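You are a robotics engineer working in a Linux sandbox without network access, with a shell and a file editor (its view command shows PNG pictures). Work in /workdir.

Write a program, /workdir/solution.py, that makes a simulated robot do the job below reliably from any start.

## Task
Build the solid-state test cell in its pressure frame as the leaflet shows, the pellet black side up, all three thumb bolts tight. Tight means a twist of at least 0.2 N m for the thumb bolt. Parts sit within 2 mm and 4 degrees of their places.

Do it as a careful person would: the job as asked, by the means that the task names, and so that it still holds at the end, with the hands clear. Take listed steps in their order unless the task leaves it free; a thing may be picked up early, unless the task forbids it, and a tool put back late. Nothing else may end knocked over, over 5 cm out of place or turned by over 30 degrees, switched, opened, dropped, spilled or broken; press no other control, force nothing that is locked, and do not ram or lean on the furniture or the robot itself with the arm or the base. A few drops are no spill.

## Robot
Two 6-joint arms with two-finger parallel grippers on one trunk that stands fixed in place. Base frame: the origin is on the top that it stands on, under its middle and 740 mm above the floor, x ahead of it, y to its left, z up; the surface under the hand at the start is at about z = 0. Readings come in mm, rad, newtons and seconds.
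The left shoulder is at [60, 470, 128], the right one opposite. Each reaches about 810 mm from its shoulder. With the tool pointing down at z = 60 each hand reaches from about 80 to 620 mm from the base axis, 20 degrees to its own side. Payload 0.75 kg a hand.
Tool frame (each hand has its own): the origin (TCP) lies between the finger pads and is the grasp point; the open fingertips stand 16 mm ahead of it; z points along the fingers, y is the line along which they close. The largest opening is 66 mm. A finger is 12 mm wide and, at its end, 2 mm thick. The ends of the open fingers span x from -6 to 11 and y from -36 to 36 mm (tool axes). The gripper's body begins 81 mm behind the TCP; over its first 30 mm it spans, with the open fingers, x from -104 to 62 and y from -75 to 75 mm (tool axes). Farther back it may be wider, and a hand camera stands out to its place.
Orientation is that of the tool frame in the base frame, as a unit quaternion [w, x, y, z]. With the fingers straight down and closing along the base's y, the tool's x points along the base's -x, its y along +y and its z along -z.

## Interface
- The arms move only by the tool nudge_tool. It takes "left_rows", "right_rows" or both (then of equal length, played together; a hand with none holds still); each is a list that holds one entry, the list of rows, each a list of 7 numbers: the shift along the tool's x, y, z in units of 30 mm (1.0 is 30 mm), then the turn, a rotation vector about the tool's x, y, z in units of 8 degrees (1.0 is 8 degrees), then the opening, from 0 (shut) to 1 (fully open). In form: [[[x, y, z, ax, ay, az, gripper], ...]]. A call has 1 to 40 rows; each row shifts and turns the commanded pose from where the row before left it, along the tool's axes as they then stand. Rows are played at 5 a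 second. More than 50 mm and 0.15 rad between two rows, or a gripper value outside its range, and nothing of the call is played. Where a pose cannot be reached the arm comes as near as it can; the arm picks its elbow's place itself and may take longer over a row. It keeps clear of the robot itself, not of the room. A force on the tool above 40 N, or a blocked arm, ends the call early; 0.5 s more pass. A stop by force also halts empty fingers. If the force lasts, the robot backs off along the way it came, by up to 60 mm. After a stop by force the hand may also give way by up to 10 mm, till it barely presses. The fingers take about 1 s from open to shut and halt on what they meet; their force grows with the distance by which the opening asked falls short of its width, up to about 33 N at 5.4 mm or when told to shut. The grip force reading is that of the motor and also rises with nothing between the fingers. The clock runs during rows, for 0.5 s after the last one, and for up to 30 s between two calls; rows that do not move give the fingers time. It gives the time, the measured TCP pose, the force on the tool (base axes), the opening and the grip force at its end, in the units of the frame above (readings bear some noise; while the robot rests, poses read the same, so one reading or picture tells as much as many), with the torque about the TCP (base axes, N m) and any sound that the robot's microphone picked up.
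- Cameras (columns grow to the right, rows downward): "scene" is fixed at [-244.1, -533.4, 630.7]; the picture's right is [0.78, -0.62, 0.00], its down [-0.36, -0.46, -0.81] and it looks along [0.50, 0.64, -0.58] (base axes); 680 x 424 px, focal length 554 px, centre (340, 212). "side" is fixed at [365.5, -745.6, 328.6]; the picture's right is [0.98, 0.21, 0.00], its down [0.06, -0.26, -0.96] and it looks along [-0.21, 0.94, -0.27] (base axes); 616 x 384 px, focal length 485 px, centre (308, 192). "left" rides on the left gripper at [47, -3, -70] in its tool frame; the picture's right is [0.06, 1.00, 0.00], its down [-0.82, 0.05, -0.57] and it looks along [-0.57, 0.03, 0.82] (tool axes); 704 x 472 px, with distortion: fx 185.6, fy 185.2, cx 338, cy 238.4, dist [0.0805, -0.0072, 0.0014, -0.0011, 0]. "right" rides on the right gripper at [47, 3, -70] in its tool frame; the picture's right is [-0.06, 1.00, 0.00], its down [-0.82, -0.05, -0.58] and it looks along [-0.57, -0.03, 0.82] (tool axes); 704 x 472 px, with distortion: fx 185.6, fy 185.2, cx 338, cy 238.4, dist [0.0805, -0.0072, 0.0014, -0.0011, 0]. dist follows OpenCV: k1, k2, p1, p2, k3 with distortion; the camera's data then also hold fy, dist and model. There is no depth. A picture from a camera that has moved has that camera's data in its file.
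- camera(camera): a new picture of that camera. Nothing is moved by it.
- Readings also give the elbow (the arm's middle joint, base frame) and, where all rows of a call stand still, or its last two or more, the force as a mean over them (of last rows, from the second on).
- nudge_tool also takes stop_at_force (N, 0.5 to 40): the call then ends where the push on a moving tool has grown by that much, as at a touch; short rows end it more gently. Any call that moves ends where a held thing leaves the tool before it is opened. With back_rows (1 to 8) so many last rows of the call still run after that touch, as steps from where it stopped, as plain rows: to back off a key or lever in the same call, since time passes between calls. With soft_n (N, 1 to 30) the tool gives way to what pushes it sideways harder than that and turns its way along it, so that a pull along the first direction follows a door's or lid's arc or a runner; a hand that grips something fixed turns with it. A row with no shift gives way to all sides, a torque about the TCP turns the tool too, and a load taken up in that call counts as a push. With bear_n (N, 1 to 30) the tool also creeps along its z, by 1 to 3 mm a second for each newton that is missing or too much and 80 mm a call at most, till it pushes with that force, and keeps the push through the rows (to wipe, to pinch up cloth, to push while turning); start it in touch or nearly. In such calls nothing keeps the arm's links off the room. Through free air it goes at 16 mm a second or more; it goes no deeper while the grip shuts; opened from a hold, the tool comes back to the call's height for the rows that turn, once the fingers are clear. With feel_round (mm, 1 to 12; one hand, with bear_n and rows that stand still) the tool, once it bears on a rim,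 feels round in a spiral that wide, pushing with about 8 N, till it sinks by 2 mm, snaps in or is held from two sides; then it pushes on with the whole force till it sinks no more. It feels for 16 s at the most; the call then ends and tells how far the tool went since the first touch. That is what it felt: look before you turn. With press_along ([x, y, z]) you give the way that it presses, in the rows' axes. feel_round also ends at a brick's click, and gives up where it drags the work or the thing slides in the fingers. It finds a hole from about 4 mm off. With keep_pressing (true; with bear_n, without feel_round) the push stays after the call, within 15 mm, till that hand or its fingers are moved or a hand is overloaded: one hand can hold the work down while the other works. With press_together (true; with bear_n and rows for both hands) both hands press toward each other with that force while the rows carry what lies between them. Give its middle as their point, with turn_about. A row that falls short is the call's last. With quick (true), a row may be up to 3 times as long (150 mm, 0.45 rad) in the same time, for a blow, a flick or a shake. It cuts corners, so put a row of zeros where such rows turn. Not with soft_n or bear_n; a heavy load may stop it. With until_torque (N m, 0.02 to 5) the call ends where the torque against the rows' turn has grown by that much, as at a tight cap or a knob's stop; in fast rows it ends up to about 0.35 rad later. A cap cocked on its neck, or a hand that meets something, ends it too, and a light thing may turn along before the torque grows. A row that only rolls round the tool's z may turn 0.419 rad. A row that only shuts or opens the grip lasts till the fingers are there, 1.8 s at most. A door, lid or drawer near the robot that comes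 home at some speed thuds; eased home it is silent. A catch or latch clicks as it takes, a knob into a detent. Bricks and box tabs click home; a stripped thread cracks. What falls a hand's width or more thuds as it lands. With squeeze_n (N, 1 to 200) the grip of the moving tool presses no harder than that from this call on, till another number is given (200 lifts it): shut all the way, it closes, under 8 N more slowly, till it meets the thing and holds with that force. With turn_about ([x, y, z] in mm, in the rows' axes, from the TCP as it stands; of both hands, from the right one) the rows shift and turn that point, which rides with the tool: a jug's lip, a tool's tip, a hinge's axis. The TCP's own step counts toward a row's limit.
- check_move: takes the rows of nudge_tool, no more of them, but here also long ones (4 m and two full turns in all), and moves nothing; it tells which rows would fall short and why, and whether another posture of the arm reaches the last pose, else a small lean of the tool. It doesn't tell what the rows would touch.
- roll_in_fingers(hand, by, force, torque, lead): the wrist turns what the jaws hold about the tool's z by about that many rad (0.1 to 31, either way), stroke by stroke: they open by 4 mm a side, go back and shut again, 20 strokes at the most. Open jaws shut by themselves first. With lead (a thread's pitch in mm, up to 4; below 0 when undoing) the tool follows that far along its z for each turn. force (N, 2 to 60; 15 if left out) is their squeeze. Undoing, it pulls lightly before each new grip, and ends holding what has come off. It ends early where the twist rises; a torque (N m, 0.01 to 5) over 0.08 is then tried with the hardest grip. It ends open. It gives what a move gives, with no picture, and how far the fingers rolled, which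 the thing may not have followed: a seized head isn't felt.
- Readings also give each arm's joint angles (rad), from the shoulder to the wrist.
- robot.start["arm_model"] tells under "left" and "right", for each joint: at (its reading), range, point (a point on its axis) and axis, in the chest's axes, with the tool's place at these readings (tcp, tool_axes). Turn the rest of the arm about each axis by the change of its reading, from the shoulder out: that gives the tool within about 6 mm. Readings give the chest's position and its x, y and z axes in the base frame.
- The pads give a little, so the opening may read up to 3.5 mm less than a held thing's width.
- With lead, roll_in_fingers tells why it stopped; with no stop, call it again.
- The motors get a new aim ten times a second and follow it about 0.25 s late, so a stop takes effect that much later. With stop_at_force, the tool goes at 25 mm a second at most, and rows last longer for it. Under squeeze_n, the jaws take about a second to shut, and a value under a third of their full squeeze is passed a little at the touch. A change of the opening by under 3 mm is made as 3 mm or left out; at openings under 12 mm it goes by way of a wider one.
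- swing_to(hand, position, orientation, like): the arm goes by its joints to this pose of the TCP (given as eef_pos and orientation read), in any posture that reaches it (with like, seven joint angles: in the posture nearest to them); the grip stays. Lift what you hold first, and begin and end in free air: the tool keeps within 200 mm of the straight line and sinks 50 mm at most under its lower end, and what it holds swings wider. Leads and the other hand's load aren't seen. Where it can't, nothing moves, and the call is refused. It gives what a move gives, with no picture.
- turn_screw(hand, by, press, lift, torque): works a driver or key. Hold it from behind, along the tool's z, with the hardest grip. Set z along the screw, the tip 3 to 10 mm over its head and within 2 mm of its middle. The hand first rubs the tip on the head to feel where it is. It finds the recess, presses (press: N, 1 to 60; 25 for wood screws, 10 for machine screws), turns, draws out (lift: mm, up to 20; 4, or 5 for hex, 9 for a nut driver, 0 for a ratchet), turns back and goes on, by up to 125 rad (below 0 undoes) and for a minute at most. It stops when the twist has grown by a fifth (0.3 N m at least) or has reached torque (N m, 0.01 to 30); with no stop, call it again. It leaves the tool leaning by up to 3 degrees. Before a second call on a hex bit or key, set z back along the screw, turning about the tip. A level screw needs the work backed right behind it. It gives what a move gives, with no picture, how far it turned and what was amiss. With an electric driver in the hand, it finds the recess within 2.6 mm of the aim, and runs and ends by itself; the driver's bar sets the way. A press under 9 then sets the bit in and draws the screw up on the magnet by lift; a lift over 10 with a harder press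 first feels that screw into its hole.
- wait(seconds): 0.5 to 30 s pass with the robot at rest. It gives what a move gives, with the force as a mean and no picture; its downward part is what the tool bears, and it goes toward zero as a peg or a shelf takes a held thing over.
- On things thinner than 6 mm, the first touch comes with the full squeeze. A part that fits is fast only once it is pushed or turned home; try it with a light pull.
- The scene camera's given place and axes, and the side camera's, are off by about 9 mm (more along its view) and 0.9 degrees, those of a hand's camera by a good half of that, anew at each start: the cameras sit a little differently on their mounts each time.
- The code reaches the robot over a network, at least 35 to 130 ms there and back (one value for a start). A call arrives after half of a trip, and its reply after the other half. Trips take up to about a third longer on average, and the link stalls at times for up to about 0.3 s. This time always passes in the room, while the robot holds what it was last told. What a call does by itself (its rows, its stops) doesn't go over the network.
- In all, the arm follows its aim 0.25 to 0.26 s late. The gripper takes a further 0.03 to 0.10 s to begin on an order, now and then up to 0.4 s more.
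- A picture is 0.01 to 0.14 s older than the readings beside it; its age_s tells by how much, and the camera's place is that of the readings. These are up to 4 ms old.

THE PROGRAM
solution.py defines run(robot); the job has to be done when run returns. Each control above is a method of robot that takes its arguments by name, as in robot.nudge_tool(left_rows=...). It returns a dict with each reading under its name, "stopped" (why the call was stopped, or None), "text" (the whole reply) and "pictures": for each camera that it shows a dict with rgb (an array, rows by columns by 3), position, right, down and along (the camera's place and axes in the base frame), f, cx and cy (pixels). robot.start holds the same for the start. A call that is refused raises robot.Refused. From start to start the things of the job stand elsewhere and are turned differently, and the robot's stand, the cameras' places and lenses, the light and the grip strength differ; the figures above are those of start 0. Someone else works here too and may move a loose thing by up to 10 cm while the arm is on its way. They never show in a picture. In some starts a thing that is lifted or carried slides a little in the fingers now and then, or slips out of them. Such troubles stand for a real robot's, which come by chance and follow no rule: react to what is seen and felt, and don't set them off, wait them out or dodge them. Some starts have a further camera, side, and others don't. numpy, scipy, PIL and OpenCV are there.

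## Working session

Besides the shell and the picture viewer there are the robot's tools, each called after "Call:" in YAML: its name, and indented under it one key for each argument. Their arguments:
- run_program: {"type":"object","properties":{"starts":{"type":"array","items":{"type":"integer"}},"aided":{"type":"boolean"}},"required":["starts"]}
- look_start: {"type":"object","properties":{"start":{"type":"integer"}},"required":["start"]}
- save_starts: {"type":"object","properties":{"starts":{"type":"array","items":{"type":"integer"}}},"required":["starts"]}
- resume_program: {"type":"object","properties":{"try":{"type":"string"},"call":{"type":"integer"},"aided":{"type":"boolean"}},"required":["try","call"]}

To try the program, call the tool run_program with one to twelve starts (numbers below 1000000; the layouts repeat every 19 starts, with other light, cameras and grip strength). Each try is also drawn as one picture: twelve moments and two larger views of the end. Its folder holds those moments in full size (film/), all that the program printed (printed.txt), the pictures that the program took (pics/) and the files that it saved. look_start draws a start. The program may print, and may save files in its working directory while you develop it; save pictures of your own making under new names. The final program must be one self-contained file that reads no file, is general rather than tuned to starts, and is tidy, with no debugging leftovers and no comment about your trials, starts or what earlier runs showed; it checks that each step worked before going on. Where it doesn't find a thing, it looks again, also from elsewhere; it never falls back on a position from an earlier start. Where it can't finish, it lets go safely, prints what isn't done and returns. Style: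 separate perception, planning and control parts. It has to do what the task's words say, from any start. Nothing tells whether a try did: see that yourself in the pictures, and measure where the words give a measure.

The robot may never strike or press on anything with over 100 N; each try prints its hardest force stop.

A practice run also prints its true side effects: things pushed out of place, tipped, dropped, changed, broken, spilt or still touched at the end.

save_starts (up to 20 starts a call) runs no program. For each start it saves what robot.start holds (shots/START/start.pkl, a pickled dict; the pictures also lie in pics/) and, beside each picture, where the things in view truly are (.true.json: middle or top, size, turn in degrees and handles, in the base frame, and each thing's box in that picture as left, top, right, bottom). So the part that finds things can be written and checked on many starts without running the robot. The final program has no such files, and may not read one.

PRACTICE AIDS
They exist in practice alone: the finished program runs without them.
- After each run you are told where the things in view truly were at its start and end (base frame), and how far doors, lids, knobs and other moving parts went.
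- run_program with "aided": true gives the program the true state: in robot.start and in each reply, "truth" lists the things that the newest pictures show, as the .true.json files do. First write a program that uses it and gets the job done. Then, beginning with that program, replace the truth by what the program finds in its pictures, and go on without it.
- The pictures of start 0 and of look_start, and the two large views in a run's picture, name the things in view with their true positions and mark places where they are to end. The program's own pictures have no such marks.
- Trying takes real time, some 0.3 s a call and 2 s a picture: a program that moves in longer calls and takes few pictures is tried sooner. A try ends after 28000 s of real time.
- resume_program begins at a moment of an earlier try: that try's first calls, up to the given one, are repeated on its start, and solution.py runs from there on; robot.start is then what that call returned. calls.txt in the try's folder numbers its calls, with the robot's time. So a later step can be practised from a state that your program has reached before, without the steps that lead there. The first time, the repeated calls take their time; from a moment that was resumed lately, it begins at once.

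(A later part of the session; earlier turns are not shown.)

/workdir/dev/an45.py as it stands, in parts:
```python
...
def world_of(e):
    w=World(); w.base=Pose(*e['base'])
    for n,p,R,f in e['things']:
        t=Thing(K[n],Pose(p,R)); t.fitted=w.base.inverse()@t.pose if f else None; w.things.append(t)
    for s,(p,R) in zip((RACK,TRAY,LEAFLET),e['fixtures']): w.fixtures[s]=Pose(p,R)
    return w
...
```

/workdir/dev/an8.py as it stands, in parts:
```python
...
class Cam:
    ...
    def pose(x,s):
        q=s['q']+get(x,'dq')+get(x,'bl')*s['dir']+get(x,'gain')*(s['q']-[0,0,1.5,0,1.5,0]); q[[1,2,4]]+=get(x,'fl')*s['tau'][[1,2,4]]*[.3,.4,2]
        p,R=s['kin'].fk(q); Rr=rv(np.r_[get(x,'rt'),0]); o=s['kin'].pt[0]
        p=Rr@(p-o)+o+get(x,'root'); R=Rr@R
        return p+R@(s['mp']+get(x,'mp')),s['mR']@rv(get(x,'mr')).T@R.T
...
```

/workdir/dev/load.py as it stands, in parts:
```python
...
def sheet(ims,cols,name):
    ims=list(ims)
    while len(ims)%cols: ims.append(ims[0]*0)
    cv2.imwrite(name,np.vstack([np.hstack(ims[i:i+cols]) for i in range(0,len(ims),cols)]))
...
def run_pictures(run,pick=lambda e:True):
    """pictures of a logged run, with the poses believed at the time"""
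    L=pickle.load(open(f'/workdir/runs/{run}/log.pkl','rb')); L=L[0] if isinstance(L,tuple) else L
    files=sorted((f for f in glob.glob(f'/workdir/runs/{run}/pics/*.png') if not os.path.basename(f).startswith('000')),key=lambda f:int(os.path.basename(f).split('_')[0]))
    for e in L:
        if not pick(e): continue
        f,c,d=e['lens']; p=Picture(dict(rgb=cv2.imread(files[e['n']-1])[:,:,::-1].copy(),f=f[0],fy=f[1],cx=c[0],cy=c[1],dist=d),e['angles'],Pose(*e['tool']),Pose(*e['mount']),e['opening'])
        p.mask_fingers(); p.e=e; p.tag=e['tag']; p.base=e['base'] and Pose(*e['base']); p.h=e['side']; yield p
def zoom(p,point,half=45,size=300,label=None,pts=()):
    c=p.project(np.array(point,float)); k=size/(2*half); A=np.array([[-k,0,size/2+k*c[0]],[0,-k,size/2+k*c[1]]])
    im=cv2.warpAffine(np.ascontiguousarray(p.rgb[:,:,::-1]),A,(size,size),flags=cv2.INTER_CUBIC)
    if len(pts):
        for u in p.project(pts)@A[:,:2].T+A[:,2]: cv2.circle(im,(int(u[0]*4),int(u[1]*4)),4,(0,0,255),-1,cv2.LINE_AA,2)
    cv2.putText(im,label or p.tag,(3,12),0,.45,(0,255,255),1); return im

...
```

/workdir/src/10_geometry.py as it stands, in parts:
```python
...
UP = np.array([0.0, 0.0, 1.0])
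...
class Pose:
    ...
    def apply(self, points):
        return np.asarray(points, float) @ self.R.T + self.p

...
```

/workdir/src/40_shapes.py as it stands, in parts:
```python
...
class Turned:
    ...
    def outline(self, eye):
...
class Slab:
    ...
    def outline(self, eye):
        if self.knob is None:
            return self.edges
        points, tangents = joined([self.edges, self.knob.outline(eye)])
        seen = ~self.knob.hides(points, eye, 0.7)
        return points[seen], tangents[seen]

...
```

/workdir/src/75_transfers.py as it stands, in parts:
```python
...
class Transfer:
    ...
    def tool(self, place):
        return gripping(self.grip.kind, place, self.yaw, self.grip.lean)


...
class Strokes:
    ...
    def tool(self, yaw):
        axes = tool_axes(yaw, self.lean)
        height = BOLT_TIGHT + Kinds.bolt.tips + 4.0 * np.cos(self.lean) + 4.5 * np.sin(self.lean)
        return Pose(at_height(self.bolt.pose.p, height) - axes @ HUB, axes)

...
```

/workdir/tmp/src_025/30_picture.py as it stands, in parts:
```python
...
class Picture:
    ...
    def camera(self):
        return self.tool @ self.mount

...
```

```bash
cd /workdir && for s in 3 5 7; do echo "== $s"; sed -n '/clutter/,$p' runs/026_start$s/notes.txt | grep -v "search\|clutter\|  fallen" | cut -c1-170 ; done
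```

```text
== 3
 177 TAKE spacer sleeve right -4 [274.65, -138.15, 8.0] 0
 198   loose #37 [-0.22, 0.38, -0.31] 0.95 120 [0.25, 0.11, -0.06]
 203   loose #38 [-0.42, 0.52, -0.54] 0.83 118 
 206   loose #39 [-0.07, -0.46, 0.11] 0.89 77 
 209   hold [-1.72, 0.16, 88.2] 12.9 21.7
 212 DROP [249.21, -77.8, 61.25]
 214 RECOVER forced drop
 233 found spacer sleeve [250.17, -77.78, 0.0] tilt 0.0 yaw -0.0 middle [250.17, -77.78, 45.5] near [249.25, -77.42, 137.19]
 233    truth spacer sleeve [247.0, -76.0, 46.0] [14.0, 13.0, 91.0] -154.0
 233 TAKE brass piston left 0 [529.21, 306.35, 0.0] 0
 246   loose #43 [-0.44, -1.29, 1.33] 0.9 82 [-0.84, 0.35, 1.15]
 251   loose #44 [-0.06, 0.09, 1.02] 0.9 82 
 253   loose #45 [-0.06, -0.06, -0.2] 0.92 55 
 256   hold [2.52, 0.19, 29.38] 31.1 21.1
 259 DROP [529.75, 304.52, 148.23]
 260 SOUND heard: thud
 260 RECOVER forced drop
 283 found brass piston [465.23, 332.99, 24.0] tilt 180.0 yaw -145.14 middle [465.23, 332.99, 12.0] near [528.75, 303.84, 165.85]
 283    truth brass piston [464.0, 334.0, 12.0] [32.0, 32.0, 24.0] 18.0
 283 TAKE brass piston left 143 [465.23, 332.99, 24.0] 180
 300   loose #49 [2.42, -0.27, 0.44] 0.81 106 [-1.15, 0.08, 0.23]
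 310   floor 2.31 6.1
 311   loose #50 [0.01, 0.07, -0.67] 0.63 104 
 317   loose #51 [0.16, 0.27, -0.36] 0.64 86 
 320   hold [13.57, -0.21, -3.56] 30.8 21.4
 320 SET DOWN [393.0, 375.0, 16.0] 90.0
 334   held #52 [-0.76, 0.08, 1.13] [0.02, -0.27, 0.02] 0.8 86 z 31.9
 340   floor 2.4 6.7
 363 found brass piston [393.02, 372.75, 16.0] tilt 90.0 yaw -0.29 middle [405.02, 372.68, 16.0] near [405.84, 375.16, 16.0]
 363    truth brass piston [402.0, 375.0, 16.0] [32.0, 32.0, 24.0] 89.0
 363 TAKE brass piston left 54 [393.02, 372.75, 16.0] 90
 375   loose #56 [1.42, 0.66, 0.1] 0.7 89 [-1.0, 0.13, 0.37]
 380   loose #57 [-0.14, -0.1, 0.88] 0.77 89 
 383   loose #58 [0.62, -0.31, 0.29] 0.82 59 
 386   hold [18.37, 0.04, 23.01] 30.8 21.0
 386 SET DOWN [305.0, 325.0, 0.0] 0.0
 395   held #59 [0.2, 0.1, 0.09] [-0.01, 0.34, 0.01] 0.81 60 z 18.39
 400   floor 1.28 6.4
 423 found brass piston [305.15, 323.41, 0.0] tilt 0.0 yaw 64.25 middle [305.15, 323.41, 12.0] near [305.47, 325.39, 12.0]
 423    truth brass piston [303.0, 325.0, 12.0] [32.0, 32.0, 24.0] -150.0
 423 TAKE thumb bolt right 12 [278.1, -254.71, 3.5] 0
 433   loose #63 [-2.28, -1.4, -1.41] 0.59 104 [-0.18, 0.08, -0.02]
 438   loose #64 [0.08, 1.79, -1.46] 0.58 112 
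 444   loose #65 [-0.43, -0.15, 0.0] 0.57 91 
 447   hold [27.54, 0.33, 124.06] 24.9 20.9
 449 DROP [275.47, -255.42, 45.91]
 450 RECOVER forced drop
 468 found thumb bolt [275.86, -257.02, 3.5] tilt 0.1 yaw -113.2 middle [275.93, -257.09, 63.0] near [276.76, -254.36, 161.27]
 468    truth thumb bolt [296.0, -204.0, 63.0] [26.0, 26.0, 119.0] -113.0
 468 END
== 5
 178 TAKE spacer sleeve right 0 [396.48, -289.8, 8.0] 0
 197   loose #37 [0.56, 0.28, -0.45] 0.97 120 [0.33, 0.12, -0.08]
 202   loose #38 [0.25, 0.05, -0.51] 0.86 118 
 205   loose #39 [-0.4, 0.09, 0.26] 0.85 81 
 208   hold [3.1, 0.21, 88.31] 12.8 20.1
 211 DROP [365.22, -196.47, 121.05]
 213 RECOVER forced drop
 228 found spacer sleeve [378.93, -205.79, 34.0] tilt 90.0 yaw -67.54 middle [396.31, -247.84, 34.0] near [365.41, -195.99, 197.64]
 228    truth spacer sleeve [353.0, -193.0, 54.0] [14.0, 13.0, 91.0] -70.0
 228    truth spacer sleeve [370.0, -242.0, 54.0] [14.0, 13.0, 91.0] -69.0
 228    truth spacer sleeve [388.0, -249.0, 37.0] [14.0, 13.0, 91.0] -158.0
 228 TAKE spacer sleeve right -32 [378.93, -205.79, 34.0] 90
 241   loose #43 [-1.07, -0.1, 0.44] 0.9 134 [-0.35, 0.11, -0.02]
 249   floor 15.11 4.4
 253   loose #44 [-3.35, 7.5, 0.59] 0.35 62 
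 253 RECOVER the spacer sleeve is not where it was
 276 found spacer sleeve [397.64, -295.13, 34.0] tilt 90.0 yaw 103.99 middle [386.63, -250.98, 34.0] near [377.86, -205.89, 34.0]
 276    truth spacer sleeve [361.0, -242.0, 54.0] [14.0, 13.0, 91.0] -78.0
 276    truth spacer sleeve [378.0, -252.0, 37.0] [14.0, 13.0, 91.0] -166.0
 276 NO FETCH
 276 TAKE brass piston left 0 [364.03, 352.69, 0.0] 0
 288   loose #48 [1.1, -0.09, -0.32] 0.9 83 [-0.72, 0.35, 1.12]
 293   loose #49 [0.01, 0.3, 0.29] 0.87 83 
 295   loose #50 [0.32, 1.27, 0.16] 0.91 53 
 298   hold [2.4, 0.15, 29.57] 31.0 18.0
 301 DROP [375.59, 292.57, 44.57]
 302 RECOVER forced drop
 321 found brass piston [476.31, 253.74, 19.1] tilt 51.63 yaw 165.2 middle [467.21, 256.14, 26.54] near [375.56, 291.84, 62.58]
 321 TAKE brass piston left -20 [476.31, 253.74, 19.1] 52
 332   loose #54 [-18.12, 0.78, -1.34] 0.51 77 [0.27, 0.1, -0.03]
 337   loose #55 [-1.62, 2.35, -0.32] 0.21 68 
 337 RECOVER the brass piston is not where it was
 536 RECOVER the brass piston can't be found
 568 TAKE brass piston left -8 [458.2, 254.52, 19.1] 52
 579   loose #91 [10.58, -2.43, -0.23] 0.38 75 [0.07, 0.09, 0.12]
 579 FAILED the brass piston is not where it was
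 585 TAKE thumb bolt right 0 [424.89, -224.8, 3.5] 0
 595   loose #92 [-3.68, -8.27, -1.73] 0.58 85 [-0.1, 0.09, -0.08]
 601   loose #93 [0.68, 0.56, -1.57] 0.66 103 
 604   loose #94 [0.24, -0.38, -0.5] 0.52 79 
 606   hold [2.31, 0.14, 126.61] 24.9 18.3
 608 DROP [421.85, -232.17, 44.66]
 610 SOUND heard: thud
 610 RECOVER forced drop
 628 found thumb bolt [517.76, -279.84, 2.99] tilt 84.76 yaw 158.01 middle [462.82, -257.65, 8.42] near [422.85, -231.95, 161.19]
 628    truth thumb bolt [461.0, -262.0, 25.0] [26.0, 26.0, 119.0] 89.0
 628 NO FETCH
 628 END
== 7
 178 TAKE spacer sleeve right 8 [385.1, -224.25, 8.0] 0
 196   loose #37 [0.1, 0.05, 0.17] 0.94 120 [0.23, 0.1, -0.06]
 201   loose #38 [-0.14, -0.12, -0.05] 0.87 120 
 204   loose #39 [-0.13, -0.76, 0.43] 0.94 83 
 206   hold [12.55, 0.05, 87.63] 13.0 17.6
 210 DROP [369.15, -137.9, 120.63]
 211 RECOVER forced drop
 226 found spacer sleeve [370.1, -157.16, 7.0] tilt 90.0 yaw 177.73 middle [324.63, -155.35, 7.0] near [368.1, -137.84, 196.94]
 226    truth spacer sleeve [385.0, -119.0, 54.0] [14.0, 13.0, 91.0] -92.0
 226    truth spacer sleeve [383.0, -171.0, 54.0] [14.0, 13.0, 91.0] -92.0
 226    truth spacer sleeve [321.0, -155.0, 7.0] [14.0, 13.0, 91.0] 87.0
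 226 TAKE spacer sleeve right 54 [370.1, -157.16, 7.0] 90
 239   loose #43 [-1.58, 0.55, 0.17] 0.99 136 [0.02, 0.07, -0.04]
 249   floor 0.44 4.2
 251   loose #44 [0.06, 0.18, -0.47] 0.94 153 
 255   loose #45 [-0.05, -0.37, 0.22] 0.99 129 
 258   hold [65.87, 0.24, 57.95] 12.8 33.0
 258 SET DOWN [330.0, -125.0, 0.0] 0.0
 270   held #46 [0.12, -0.05, 1.39] [-0.01, -0.09, 0.02] 0.92 127 z 17.18
 278   floor -0.48 6.8
 301 found spacer sleeve [329.46, -125.86, 0.0] tilt 0.0 yaw 66.05 middle [329.46, -125.86, 45.5] near [330.05, -124.74, 45.5]
 301    truth spacer sleeve [385.0, -119.0, 54.0] [14.0, 13.0, 91.0] -92.0
 301    truth spacer sleeve [383.0, -171.0, 54.0] [14.0, 13.0, 91.0] -92.0
 301    truth spacer sleeve [326.0, -125.0, 46.0] [14.0, 13.0, 91.0] 12.0
 301 TAKE brass piston left 0 [435.78, 379.91, 0.0] 0
 311   loose #50 [0.54, 0.07, -0.88] 0.85 82 [-0.64, 0.33, 1.1]
 315   loose #51 [0.24, 0.11, 0.59] 0.86 82 
 318   loose #52 [-0.15, 0.38, -0.02] 0.89 53 
 321   hold [2.69, 0.1, 30.31] 31.0 18.7
 323 DROP [430.32, 320.98, 44.01]
 324 RECOVER forced drop
 343 found brass piston [441.65, 317.22, 0.0] tilt 0.0 yaw -0.0 middle [441.65, 317.22, 12.0] near [430.71, 321.43, 62.03]
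 343    truth brass piston [435.0, 318.0, 12.0] [32.0, 32.0, 24.0] 166.0
 343 TAKE thumb bolt right 25 [435.21, -227.15, 3.5] 0
 363   loose #56 [-1.07, -0.12, -0.4] 0.54 117 [-0.03, 0.09, -0.02]
 368   loose #57 [0.79, 0.37, -0.3] 0.62 121 
 371   loose #58 [-0.53, 0.08, 0.12] 0.71 97 
 374   hold [52.9, 1.0, 115.7] 24.7 18.1
 376 DROP [434.19, -228.82, 59.19]
 377 RECOVER forced drop
 482 found thumb bolt [423.04, -492.93, 2.99] tilt 84.76 yaw 88.85 middle [424.23, -433.69, 8.42] near [436.86, -228.66, 176.61]
 482 NO FETCH
 482 END
```

```bash
cd /workdir && for f in runs/02[1-6]_start*/notes.txt; do awk -v f=$(echo $f | cut -d/ -f2) '/TAKE/{t=$0; n++} /left the tool|has left the fingers/{ if($0 !~ /RECOVER/ || $0 ~ /has left/) print f, substr(t,1,60), "|", substr($0,1,50)} END{print f, "takes", n}' $f; done | grep -v "takes $" | awk '/takes/{n+=$3; r++; next} {print} END{print n,"takes in",r,"runs"}'
```

```text
021_start12  | TROUBLE the left arm was stopped: stopped in row 1
023_start39  290 TAKE lower seal ring right 4 [280.56, 72.35, 22.0] to [ |  373 RECOVER the lower seal ring has left the fing
023_start39  450 TAKE lower seal ring right 0 [186.18, -69.32, 65.0] to  |  478 STOP stopped (right hand): the held thing lef
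023_start39  673 TAKE pellet left 8 [294.92, 161.94, 22.0] to [186.2, -6 |  700 STOP stopped in row 23 (left hand): the held 
023_start41  233 TAKE steel piston left 0 [212.92, 311.98, 0.0] to [227. |  254 STOP stopped in row 13 (left hand): the held 
023_start41  936 TAKE brass piston left 0 [529.87, 303.1, 0.0] to [227.3 |  955 STOP stopped in row 6 (left hand): the held t
023_start46  521 TAKE upper seal ring left -4 [310.43, 250.23, 22.0] to  |  535 STOP stopped in row 4 (left hand): the held t
023_start46  555 TAKE upper seal ring left -4 [310.89, 248.4, 21.66] to  |  577 STOP stopped in row 3 (left hand): the held t
023_start46  597 TAKE upper seal ring left -4 [310.77, 248.41, 21.38] to |  613 STOP stopped in row 4 (left hand): the held t
023_start46  633 TAKE upper seal ring left -4 [310.57, 249.14, 21.41] to |  655 STOP stopped in row 18 (left hand): the held 
023_start50 1050 TAKE thumb bolt right 20 [350.98, -141.37, 3.5] to [184 | 2528 STOP stopped in row 13 (left hand): the held 
023_start50 1050 TAKE thumb bolt right 20 [350.98, -141.37, 3.5] to [184 | 2581 STOP stopped (left hand): the held thing left
023_start55  338 TAKE lower seal ring right 8 [229.44, 101.18, -0.47] to |  366 STOP stopped in row 6 (right hand): the held 
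025_start57  283 TAKE lower seal ring left 0 [323.93, 210.79, 22.0] to [ |  319 RECOVER the lower seal ring has left the fing
025_start57  353 TAKE lower seal ring left 12 [325.65, 212.9, 12.0] to [ |  408 STOP stopped (left hand): the held thing left
025_start57  516 TAKE lower seal ring left 0 [321.71, 255.97, 27.0] to [ |  580 STOP stopped (left hand): the held thing left
025_start57  711 TAKE lower seal ring left 8 [129.49, 124.95, 0.0] to [2 |  747 RECOVER the lower seal ring has left the fing
025_start57  780 TAKE lower seal ring left -8 [127.86, 122.63, 0.0] to [ |  840 STOP stopped (left hand): the held thing left
025_start57  874 TAKE lower seal ring left 12 [126.09, 124.61, 0.0] to [ | 1060 STOP stopped (left hand): the held thing left
025_start58  504 TAKE pellet left 8 [294.05, 163.21, 22.0] to [186.7, -6 |  542 STOP stopped in row 28 (left hand): the held 
025_start60  267 TAKE lower seal ring left 0 [358.03, 152.42, 22.0] to [ |  296 RECOVER the lower seal ring has left the fing
025_start60  407 TAKE lower seal ring left 0 [362.21, 197.83, 27.0] to [ |  499 STOP stopped (left hand): the held thing left
025_start60  532 TAKE lower seal ring right 0 [226.14, 5.14, 65.0] to [2 |  618 STOP stopped (right hand): the held thing lef
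025_start62  450 TAKE pellet left 0 [372.37, 216.9, 22.0] to [277.99, -3 |  487 STOP stopped in row 4 (left hand): the held t
025_start62  506 TAKE pellet left 0 [373.47, 216.16, 22.0] to [277.99, - |  531 STOP stopped in row 4 (left hand): the held t
025_start62  551 TAKE pellet left 0 [373.64, 217.38, 22.0] to [277.99, - |  582 STOP stopped in row 22 (left hand): the held 
025_start64  826 TAKE pressure plate right 0 [248.18, -307.71, 0.0] to [ |  845 STOP stopped in row 8 (right hand): the held 
025_start64  864 TAKE pressure plate right 0 [250.97, -312.04, 0.0] to [ |  881 STOP stopped in row 5 (right hand): the held 
025_start68  421 TAKE steel jacket left 65 [-63.89, 171.28, 0.0] to [130 |  445 STOP stopped in row 6 (left hand): the held t
025_start69  301 TAKE lower seal ring left -8 [272.58, 198.57, 22.0] to  |  336 RECOVER the lower seal ring has left the fing
025_start69  384 TAKE lower seal ring left -8 [272.86, 198.57, 12.0] to  |  430 STOP stopped (left hand): the held thing left
025_start69  535 TAKE lower seal ring left -8 [272.74, 244.53, 27.0] to  |  580 RECOVER the lower seal ring has left the fing
025_start69  765 TAKE lower seal ring left -16 [139.47, 71.97, 39.0] to  |  835 STOP stopped (left hand): the held thing left
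025_start69  938 TAKE lower seal ring left -8 [272.2, 245.18, 27.0] to [ | 1022 STOP stopped (left hand): the held thing left
025_start69 1175 TAKE lower seal ring left -8 [130.98, 199.5, 0.0] to [1 | 1198 STOP stopped in row 3 (left hand): the held t
025_start69 1175 TAKE lower seal ring left -8 [130.98, 199.5, 0.0] to [1 | 1198 GIVE UP the left arm was stopped: stopped in 
025_start70  381 TAKE lower seal ring left 0 [320.9, 75.85, 22.0] to [19 |  413 RECOVER the lower seal ring has left the fing
025_start70  455 TAKE lower seal ring left -8 [329.17, 83.2, 12.0] to [1 |  524 STOP stopped (left hand): the held thing left
025_start70  650 TAKE lower seal ring left 0 [323.28, 121.23, 27.0] to [ |  722 STOP stopped (left hand): the held thing left
025_start72  989 TAKE thumb bolt right 20 [282.07, -244.1, 3.5] to [278. | 1007 STOP stopped in row 6 (right hand): the held 
025_start75  235 TAKE steel piston left 0 [195.54, 225.95, 0.0] to [297. |  255 STOP stopped in row 10 (left hand): the held 
025_start75  326 TAKE lower seal ring left 0 [426.14, 126.02, 22.0] to [ |  365 RECOVER the lower seal ring has left the fing
025_start75  492 TAKE lower seal ring left 0 [420.49, 171.62, 27.0] to [ |  547 RECOVER the lower seal ring has left the fing
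025_start75  768 TAKE lower seal ring left 0 [426.76, 125.52, 12.0] to [ |  818 STOP stopped (left hand): the held thing left
025_start75  943 TAKE lower seal ring left 0 [419.42, 173.84, 27.0] to [ | 1016 STOP stopped (left hand): the held thing left
025_start75 1060 TAKE lower seal ring right 20 [289.62, -13.38, 21.0] to | 1118 RECOVER the lower seal ring has left the fing
025_start75 1148 TAKE lower seal ring right 0 [297.27, -33.07, 65.0] to  | 1204 STOP stopped (right hand): the held thing lef
025_start75 1239 TAKE lower seal ring left -16 [289.64, -13.79, 21.0] to | 1533 STOP stopped (left hand): the held thing left
026_start0  549 TAKE brass piston left 0 [317.65, 547.16, 0.0] 0 |  571 STOP stopped in row 6 (left hand): the held t
026_start2  455 TAKE thumb bolt right 16 [346.4, -305.45, 3.5] 0 |  475 STOP stopped in row 6 (right hand): the held 
396 takes in 34 runs
```

```bash
cd /workdir && cat > dev/zl.py <<'EOF'
# zl.py RUN half kindname n... : loose part's believed outline in the pictures
exec(open('/workdir/dev/an45.py').read().split("if __name__")[0])
run,half,name=sys.argv[1],int(sys.argv[2]),sys.argv[3]; ns=list(map(int,sys.argv[4:])); ims=[]
for p in run_pictures(run,lambda e:e['n'] in ns):
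    w=world_of(p.e); th=min([t for t in w.things if name in t.kind.name and t.fitted is None],key=lambda t:np.linalg.norm(t.pose.apply(UP*t.kind.shape.height/2)-p.tool.p))
    pts=th.kind.shape.outline(th.pose,p.camera.p)[0] if hasattr(p,'camera') else ()
    ims.append(zoom(p,th.pose.apply(UP*th.kind.shape.height/2),half,400,'%d %s'%(p.e['n'],p.tag),pts))
sheet(ims,min(3,len(ims)),'/workdir/tmp/z.png')
EOF
cat src/40_shapes.py src/45_parts.py; cat dev/zh.py
```

```text
# =====================================================================
# Perception: shapes of the parts (mm; each stands on its origin)
# =====================================================================

def circle(radius, z, centre=(0.0, 0.0), spacing=2.0):
    count = max(16, int(2 * np.pi * radius / spacing))
    angles = np.arange(count) * 2 * np.pi / count
    out = np.c_[np.cos(angles), np.sin(angles), np.zeros(count)]
    return at_height(centre, z) + radius * out, np.cross(UP, out)


def segment(a, b, spacing=2.0):
    a, b = np.array(a, float), np.array(b, float)
    count = max(1, int(np.linalg.norm(b - a) / spacing))
    return a + (b - a) * ((np.arange(count) + 0.5) / count)[:, None], np.tile(unit(b - a), (count, 1))


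def joined(curves):
    return np.vstack([c[0] for c in curves]), np.vstack([c[1] for c in curves])


def sight_lines(points, eye, low, high):
    """Ends of the stretch of each line of sight that runs between two heights, and whether there is one."""
    rise = eye[2] - points[:, 2]
    rise = np.where(np.abs(rise) < 1e-6, 1e-6, rise)
    shares = np.sort(np.clip((np.array([[low], [high]]) - points[:, 2]) / rise, 0, 1), axis=0)
    first, last = (points[:, :2] + (eye - points)[:, :2] * share[:, None] for share in shares)
    return first, last, shares[1] > shares[0] + 1e-9


class Turned:
    """A round part made of tubes (inner radius, outer radius, bottom, top), with rims (radius, z) that show."""

    def __init__(self, tubes, rims, flanks=()):
        self.tubes, self.rims, self.flanks = tubes, rims, list(flanks)
        self.radius = max(tube[1] for tube in tubes)
        self.height = max(tube[3] for tube in tubes)
        self.edges = joined([circle(radius, z, spacing=min(2.0, radius / 5)) for radius, z in rims])

    def under(self, other, z):
        """This part together with another one on the same axis, whose underside is z higher."""
        return Turned(self.tubes + [(inner, outer, low + z, high + z) for inner, outer, low, high in other.tubes],
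                      self.rims + [(radius, level + z) for radius, level in other.rims],
                      self.flanks + [(radius, low + z, high + z) for radius, low, high in other.flanks])

    def outline(self, eye):
        curves = [self.edges]
        for radius, low, high in self.flanks:
            if np.hypot(eye[0], eye[1]) > radius + 3:
                half = np.arccos(radius / np.hypot(eye[0], eye[1]))
                for side in (half, -half):
                    foot = radius * heading(np.arctan2(eye[1], eye[0]) + side)
                    curves.append(segment(at_height(foot, low), at_height(foot, high), 2.5))
        points, tangents = joined(curves)
        seen = ~self.hides(points, eye, 0.7)
        return points[seen], tangents[seen]

    def distance(self, flat):
        return np.linalg.norm(flat, axis=1) - self.radius

    def hides(self, points, eye, slack):
        hidden = np.zeros(len(points), bool)
        for inner, outer, low, high in self.tubes:
            first, last, passes = sight_lines(points, eye, low + 0.1 * slack, high - 0.1 * slack)
            way = last - first
            share = np.clip(-(first * way).sum(axis=1) / ((way * way).sum(axis=1) + 1e-9), 0, 1)
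            nearest = np.linalg.norm(first + way * share[:, None], axis=1)
            farthest = np.maximum(np.linalg.norm(first, axis=1), np.linalg.norm(last, axis=1))
            hidden |= passes & (nearest < outer - slack) & ((farthest > inner + slack) | (inner == 0))
        return hidden

    @cached_property
    def surface(self):
        return np.vstack([circle(outer, z, spacing=5.0)[0] for _, outer, low, high in self.tubes
                          for z in np.linspace(low, high, int((high - low) / 8) + 2)])

    @cached_property
    def core(self):
        """Points inside the material."""
        return np.vstack([circle((inner + outer) / 2, z)[0] for inner, outer, low, high in self.tubes
                          for z in np.linspace(low, high, 5)[1:-1]])

    @cached_property
    def rests(self):
        """The poses, other than upright, in which it stays on a level top, with its middle over the origin."""
        inner, outer, low, high = np.transpose(self.tubes)
        centre = np.array([0.0, np.average((low + high) / 2, weights=(outer ** 2 - inner ** 2) * (high - low))])
        hull = ConvexHull(np.c_[np.r_[outer, outer, -outer, -outer], np.r_[low, high, low, high]])
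        rests = [Pose(-offset * UP, rot_y(np.arctan2(abs(out), -up)))
                 for (out, up, offset), (a, b) in zip(hull.equations, hull.points[hull.simplices])
                 if (out > 0.1 or (up > 0.99 and len(self.tubes) > 1)) and 0 < (centre - a) @ (b - a) < (b - a) @ (b - a)]
        return sorted((rest.shifted(-at_height(rest.R[:, 2] * self.height / 2, 0.0)) for rest in rests), key=lambda rest: rest.tilt)


class Slab:
    """A convex plate with rounded corners, known by the outline of its top and by marks on it."""

    rests = ()

    def __init__(self, corners, rounding, height, marks=(), knob=None):
        self.corners, self.rounding, self.height, self.knob = np.array(corners, float), rounding, height, knob
        self.radius = np.linalg.norm(self.corners, axis=1).max() + rounding
        ways = unit(np.roll(self.corners, -1, axis=0) - self.corners)
        self.outward = ways[:, ::-1] * [1, -1]
        curves = list(marks)
        for i, corner in enumerate(self.corners):
            out, before = self.outward[i], self.outward[i - 1]
            following = self.corners[(i + 1) % len(ways)]
            curves.append(segment(at_height(corner + rounding * out, height),
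                                  at_height(following + rounding * out, height), 3.0))
            points, tangents = circle(rounding, height, corner, 3.0)
            arc = unit(points[:, :2] - corner) @ unit(out + before) > out @ unit(out + before)
            curves.append((points[arc], tangents[arc]))
        self.edges = joined(curves)

    def outline(self, eye):
        if self.knob is None:
            return self.edges
        points, tangents = joined([self.edges, self.knob.outline(eye)])
        seen = ~self.knob.hides(points, eye, 0.7)
        return points[seen], tangents[seen]

    def distance(self, flat):
        """Plan-view distance of points from the plate's edge; negative inside."""
        from_corners = flat[:, None] - self.corners
        inside = (from_corners * self.outward).sum(axis=2).max(axis=1)
        ways = np.roll(self.corners, -1, axis=0) - self.corners
        share = np.clip((from_corners * ways).sum(axis=2) / (ways * ways).sum(axis=1), 0, 1)
        outside = np.linalg.norm(from_corners - share[:, :, None] * ways, axis=2).min(axis=1)
        return np.where(inside < 0, inside, outside) - self.rounding

    def hides(self, points, eye, slack):
        first, last, passes = sight_lines(points, eye, 0.0, self.height)
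        hidden = passes & (np.minimum(self.distance(first), self.distance(last)) < -slack)
        return hidden if self.knob is None else hidden | self.knob.hides(points, eye, slack)

    @cached_property
    def surface(self):
        steps = np.arange(-self.radius, self.radius, 9.0)
        grid = np.stack(np.meshgrid(steps, steps, [self.height]), axis=-1).reshape(-1, 3)
        parts = [self.edges[0][::2], self.edges[0][::2] * [1, 1, 0], grid[self.distance(grid[:, :2]) < 0]]
        return np.vstack(parts + ([] if self.knob is None else [self.knob.surface]))


class Easel:
    """A panel that leans back, toward +x, from a foot that runs along y, with a prop behind it."""

    def __init__(self, width, length, lean):
        self.half, self.foot = np.array([0.0, width / 2, 0.0]), np.array([0.0, 0.0, 4.0])
        self.slope, self.radius = length * np.array([np.sin(lean), 0.0, np.cos(lean)]), np.hypot(width / 2, length / 2)
        self.height = self.slope[2]
        corners = self.foot + np.array([-self.half, self.half, self.slope + self.half, self.slope - self.half])
        self.edges = joined([segment(a, b, 5.0) for a, b in zip(corners, np.roll(corners, -1, axis=0))])

    def outline(self, eye):
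        return self.edges

    def distance(self, flat):
        return np.max([-flat[:, 0], flat[:, 0] - self.slope[0], np.abs(flat[:, 1]) - self.half[1]], axis=0)

    def hides(self, points, eye, slack):
        normal = np.cross(self.half, self.slope)
        share = ((self.foot - points) @ normal) / ((eye - points) @ normal + 1e-9)
        crossing = points + (eye - points) * share[:, None]
        return (share > 0.02) & (share < 1) & (self.distance(crossing) < 0)

    @cached_property
    def surface(self):
        ups = [self.foot + share * self.slope for share in np.linspace(0, 1, 24)]
        rows = [segment(up - 1.04 * self.half, up + 1.04 * self.half, 12.0)[0] for up in ups]
        props = [segment(up + side * self.half, at_height(up + side * self.half, 0.0), 15.0)[0]
                 for up in ups[1::2] for side in (0.9, -0.9)]
        return np.vstack(rows + props)


def rectangle(length, width, rounding):
    x, y = length / 2 - rounding, width / 2 - rounding
    return [(x, -y), (x, y), (-x, y), (-x, -y)]


BOLT_PLACES = [45.0 * heading(angle * DEG) for angle in (90, 210, 330)]
BASE_TOP = 21.0
PLATE_TOP = 13.6

BASE = Slab(rectangle(124.0, 124.0, 8.0), 8.0, BASE_TOP)
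RECESS = Turned([(0, 20.6, 0, BASE_TOP)], [(20.6, BASE_TOP)])
SOCKET = Turned([(0, 7.8, 0, BASE_TOP)], [(7.8, BASE_TOP)])
RACK = Slab(rectangle(152.0, 80.0, 3.0), 3.0, 27.0)
TRAY = Slab(rectangle(190.0, 50.0, 3.0), 3.0, 14.0)
LEAFLET = Easel(420.0, 300.0, 30.0 * DEG)
ARM_FOOT = Turned([(0, 105, 0, 12), (0, 70, 12, 120)], [(105, 12)])
MAST_FOOT = Turned([(0, 46, 0, 45)], [(46, 30)])
PLATE = Slab([place[:2] for place in BOLT_PLACES], 14.0, PLATE_TOP, [circle(5.2, PLATE_TOP, place) for place in BOLT_PLACES],
             Turned([(0, 9, PLATE_TOP, 28)], [(9, 28)], [(9, PLATE_TOP, 28)]))
CUP = Turned([(0, 20, 0, 10), (16.5, 20, 10, 14)], [(20, 14), (16.5, 13.4), (20, 1)], [(20, 1, 14)])
STEEL_PISTON = Turned([(0, 16, 0, 12), (0, 6.45, 12, 38)], [(15.9, 12), (6.45, 38), (15.9, 0.7)], [(6.45, 14, 38)])
RING = Turned([(6.8, 11, 0, 4)], [(11.1, 3.2), (6.76, 3.3)])
BODY = Turned([(6.7, 20, 0, 6), (6.7, 15, 6, 35.5), (11.76, 15, 35.5, 38)],
              [(15.05, 37.8), (11.76, 37.9), (6.64, 35.5), (20.15, 5.7), (20.1, 0.7)], [(15, 6, 38)])
JACKET = Turned([(15.5, 20, 0, 24)], [(19.9, 23.8), (16, 24), (19.9, 0.5)], [(20, 0, 24)])
PELLET = Turned([(0, 6.5, 0, 6)], [(6.53, 6.2), (6.58, 2.3)])
BRASS_PISTON = Turned([(0, 6.5, 0, 12), (0, 16, 12, 24)], [(16.15, 23.3), (16.1, 12.1), (6.4, 0.3)],
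                      [(16.1, 12, 23), (6.5, 1, 12)])
CAP = Turned([(0, 20, 0, 14)], [(20.1, 13.7), (20, 0.7)], [(20, 1, 14)])
SLEEVE = Turned([(3.3, 7, 0, 91)], [(7, 91), (3.3, 91), (7, 0.5)], [(7, 1, 91)])
BOLT = Turned([(0, 3, 0, 109), (0, 13, 109, 119)], [(13, 119), (13, 109)], [(2.9, 8, 100)])


class Fingertips:
    """The edges of both fingertips that the hand's own camera sees, in tool axes."""

    radius = 60.0
    EDGES = np.array([[[15.5, 18.16, -22.0], [7.97, 1.32, 16.05]],
                      [[7.22, 0.19, 15.76], [-1.81, 0.07, 15.57]],
                      [[-1.74, 0.02, 15.98], [-15.53, 3.83, -22.0]]])

    def __init__(self, opening):
        self.opening = opening

    def outline(self, eye):
        curves = [segment(*((edge + [0, self.opening / 2, 0]) * [1, side, 1]), 1.0)
                  for edge in self.EDGES for side in (1, -1)]
        return joined([(points[1:-1], tangents[1:-1]) for points, tangents in curves])


# =====================================================================
# The parts and what is known about them
# =====================================================================

@dataclass(frozen=True)
class Kind:
    """What is known of a part beforehand. Heights are those of its underside, in mm."""

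    name: str
    shape: object
    entry: float        # where it first meets the cell
    release: float      # as deep as the fingers can take it
    seat: float         # where it ends
    tips: float         # the fingertips hold it this far above its underside
    width: float        # and it is this wide there
    squeeze: float      # N
    mates: tuple = ()   # the shapes of the parts that centre it, if that is not the base
    play: float = 0.8   # it still finds its way in from this far off
    shut: float = 0.0   # a soft part is held by closing the fingers just this far

    @property
    def thin(self):
        return self.shape.height < 10.0


class Kinds:
    cup = Kind("white cup", CUP, 21.0, 17.0, 17.0, 6.0, 40.0, 15.0)
    steel_piston = Kind("steel piston", STEEL_PISTON, 31.0, 27.0, 27.0, 20.0, 13.0, 20.0, (CUP,))
    lower_ring = Kind("lower seal ring", RING, 65.0, 39.0, 39.0, 0.3, 22.0, 3.0, (STEEL_PISTON,), shut=21.3)
    body = Kind("cell body", BODY, 65.0, 43.0, 43.0, 18.0, 30.0, 15.0, (STEEL_PISTON,))
    jacket = Kind("steel jacket", JACKET, 81.0, 49.0, 49.0, 8.0, 40.0, 20.0, (BODY,))
    pellet = Kind("pellet", PELLET, 78.6, 76.2, 65.0, 2.4, 13.0, 6.0, (BODY, JACKET))
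    upper_ring = Kind("upper seal ring", RING, 81.0, 79.6, 78.2, 1.4, 22.0, 3.0, (BODY, JACKET), shut=21.3)
    brass_piston = Kind("brass piston", BRASS_PISTON, 82.5, 71.0, 71.0, 14.0, 32.0, 20.0, (BODY, JACKET))
    cap = Kind("black cap", CAP, 95.0, 91.0, 91.0, 4.0, 40.0, 15.0, (BRASS_PISTON,))
    sleeve = Kind("spacer sleeve", SLEEVE, 21.0, 15.5, 15.5, 72.0, 14.0, 20.0)
    plate = Kind("pressure plate", PLATE, 106.5, 101.0, 101.0, 17.0, 18.0, 30.0)
    bolt = Kind("thumb bolt", BOLT, 115.0, 14.3, 14.3, 110.5, 26.0, 20.0, (PLATE,), 2.5)


CENTRE = np.zeros(3)
LOOSE = [Kinds.plate, Kinds.cup, Kinds.cap, Kinds.body, Kinds.brass_piston, Kinds.jacket, Kinds.steel_piston]
CONTENTS = {RACK: [(Kinds.sleeve, (x, -25.0, 8.0)) for x in (-52.0, 0.0, 52.0)]
                  + [(Kinds.bolt, (x, 23.0, 3.5)) for x in (-52.0, 0.0, 52.0)],
            TRAY: [(Kinds.pellet, (-21.5, 0.0, 22.0)), (Kinds.upper_ring, (22.5, 0.0, 22.0)),
                   (Kinds.lower_ring, (68.5, 0.0, 22.0))]}
LEAFLET_STEPS = ([(kind, CENTRE) for kind in (Kinds.cup, Kinds.steel_piston, Kinds.lower_ring, Kinds.body, Kinds.jacket,
                                              Kinds.pellet, Kinds.upper_ring, Kinds.brass_piston, Kinds.cap)]
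                 + [(Kinds.sleeve, place) for place in BOLT_PLACES] + [(Kinds.plate, CENTRE)]
                 + [(Kinds.bolt, place) for place in BOLT_PLACES])


class Trouble(Exception):
    """A step went wrong."""


class Missing(Trouble):
    """A part, or the base, is not where it was expected."""

    def __init__(self, what):
        super().__init__("the %s is not where it was" % ("base" if what is BASE else what.kind.name))
        self.what = what


class Thing:
    """One part, where it was last seen. Once it is fitted, its pose is kept relative to the base."""

    def __init__(self, kind, pose, holder=None):
        self.kind, self.pose, self.holder = kind, pose, holder
        self.bound_for, self.fitted = None, None
        self.grips_tried = []

    def distrust(self, arm, yaw, lean):
        """Grows with each grip like this one that has not brought the part away."""
        return 0.25 * sum(other is arm and abs(wrap(yaw - its_yaw)) < 0.4 and abs(lean - its_lean) < 0.1
                          for other, its_yaw, its_lean in self.grips_tried)


class World:
    """All that is known to stand on the table."""

    def __init__(self):
        self.base, self.things, self.fixtures, self.clutter = None, [], {}, np.zeros((0, 3))
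        self.robot = [(MAST_FOOT, Pose(CENTRE))]
        self.keep_out = [circle(38.0, z, (-0.25 * z, 0.0), 10.0)[0] for z in range(55, 500, 15)] + [circle(51.0, 40.0)[0]]

    def add_arm(self, shoulder):
        self.robot.append((ARM_FOOT, Pose(at_height(shoulder, 0.0))))
        self.keep_out += [circle(98.0, z, shoulder, 10.0)[0] for z in range(40, 121, 16)]

    def move_base(self, pose):
        self.base = settled(pose, 0.0)
        for thing in self.things:
            if thing.fitted is not None:
                thing.pose = self.base @ thing.fitted

    def move_holder(self, shape, pose):
        for thing in self.things:
            if thing.holder is shape:
                thing.pose = pose @ self.fixtures[shape].inverse() @ thing.pose
        self.fixtures[shape] = pose

    def fitted(self, *shapes):
        return [thing for shape in shapes for thing in self.things if thing.fitted is not None and thing.kind.shape is shape]

    def unfitted(self, kind):
        return [thing for thing in self.things if thing.kind is kind and thing.fitted is None]

    def solids(self, without=()):
        """Shape and pose of everything."""
        known = list(self.fixtures.items()) + ([] if self.base is None else [(BASE, self.base)])
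        return (self.robot + [(shape, pose) for shape, pose in known if shape not in without]
                + [(thing.kind.shape, thing.pose) for thing in self.things if thing not in without])

    def blockers(self, point, without=()):
        return [(shape, pose) for shape, pose in self.solids(without) if apart(pose.p, point) < shape.radius + 130]

    def cloud(self, without=()):
        return np.vstack(self.keep_out + [pose.apply(shape.surface) for shape, pose in self.solids(without)])
exec(open('/workdir/dev/load.py').read())
# usage: zh.py run half n...  (zoom on the held part's underside, with its outline; plain below)
run,half=sys.argv[1],float(sys.argv[2]); ns=[int(a) for a in sys.argv[3:]]
P=list(run_pictures(run,lambda e:e['n'] in ns)); A=[];B=[]
K={k.name:k for k in vars(Kinds).values() if isinstance(k,Kind)}
for p in P:
    name,hp,hR=p.e['hold']; pose=p.tool@Pose(hp,hR); sh=K[name].shape
    pts,_=visible_outline(p,sh,pose,[]); c=pose.apply(UP*min(sh.height/2,30))
    A.append(zoom(p,c,half,400,'#%d'%p.e['n'],pts)); B.append(zoom(p,c,half,400,'#%d'%p.e['n']))
sheet(A+B,len(P),'/workdir/tmp/z.png')
```

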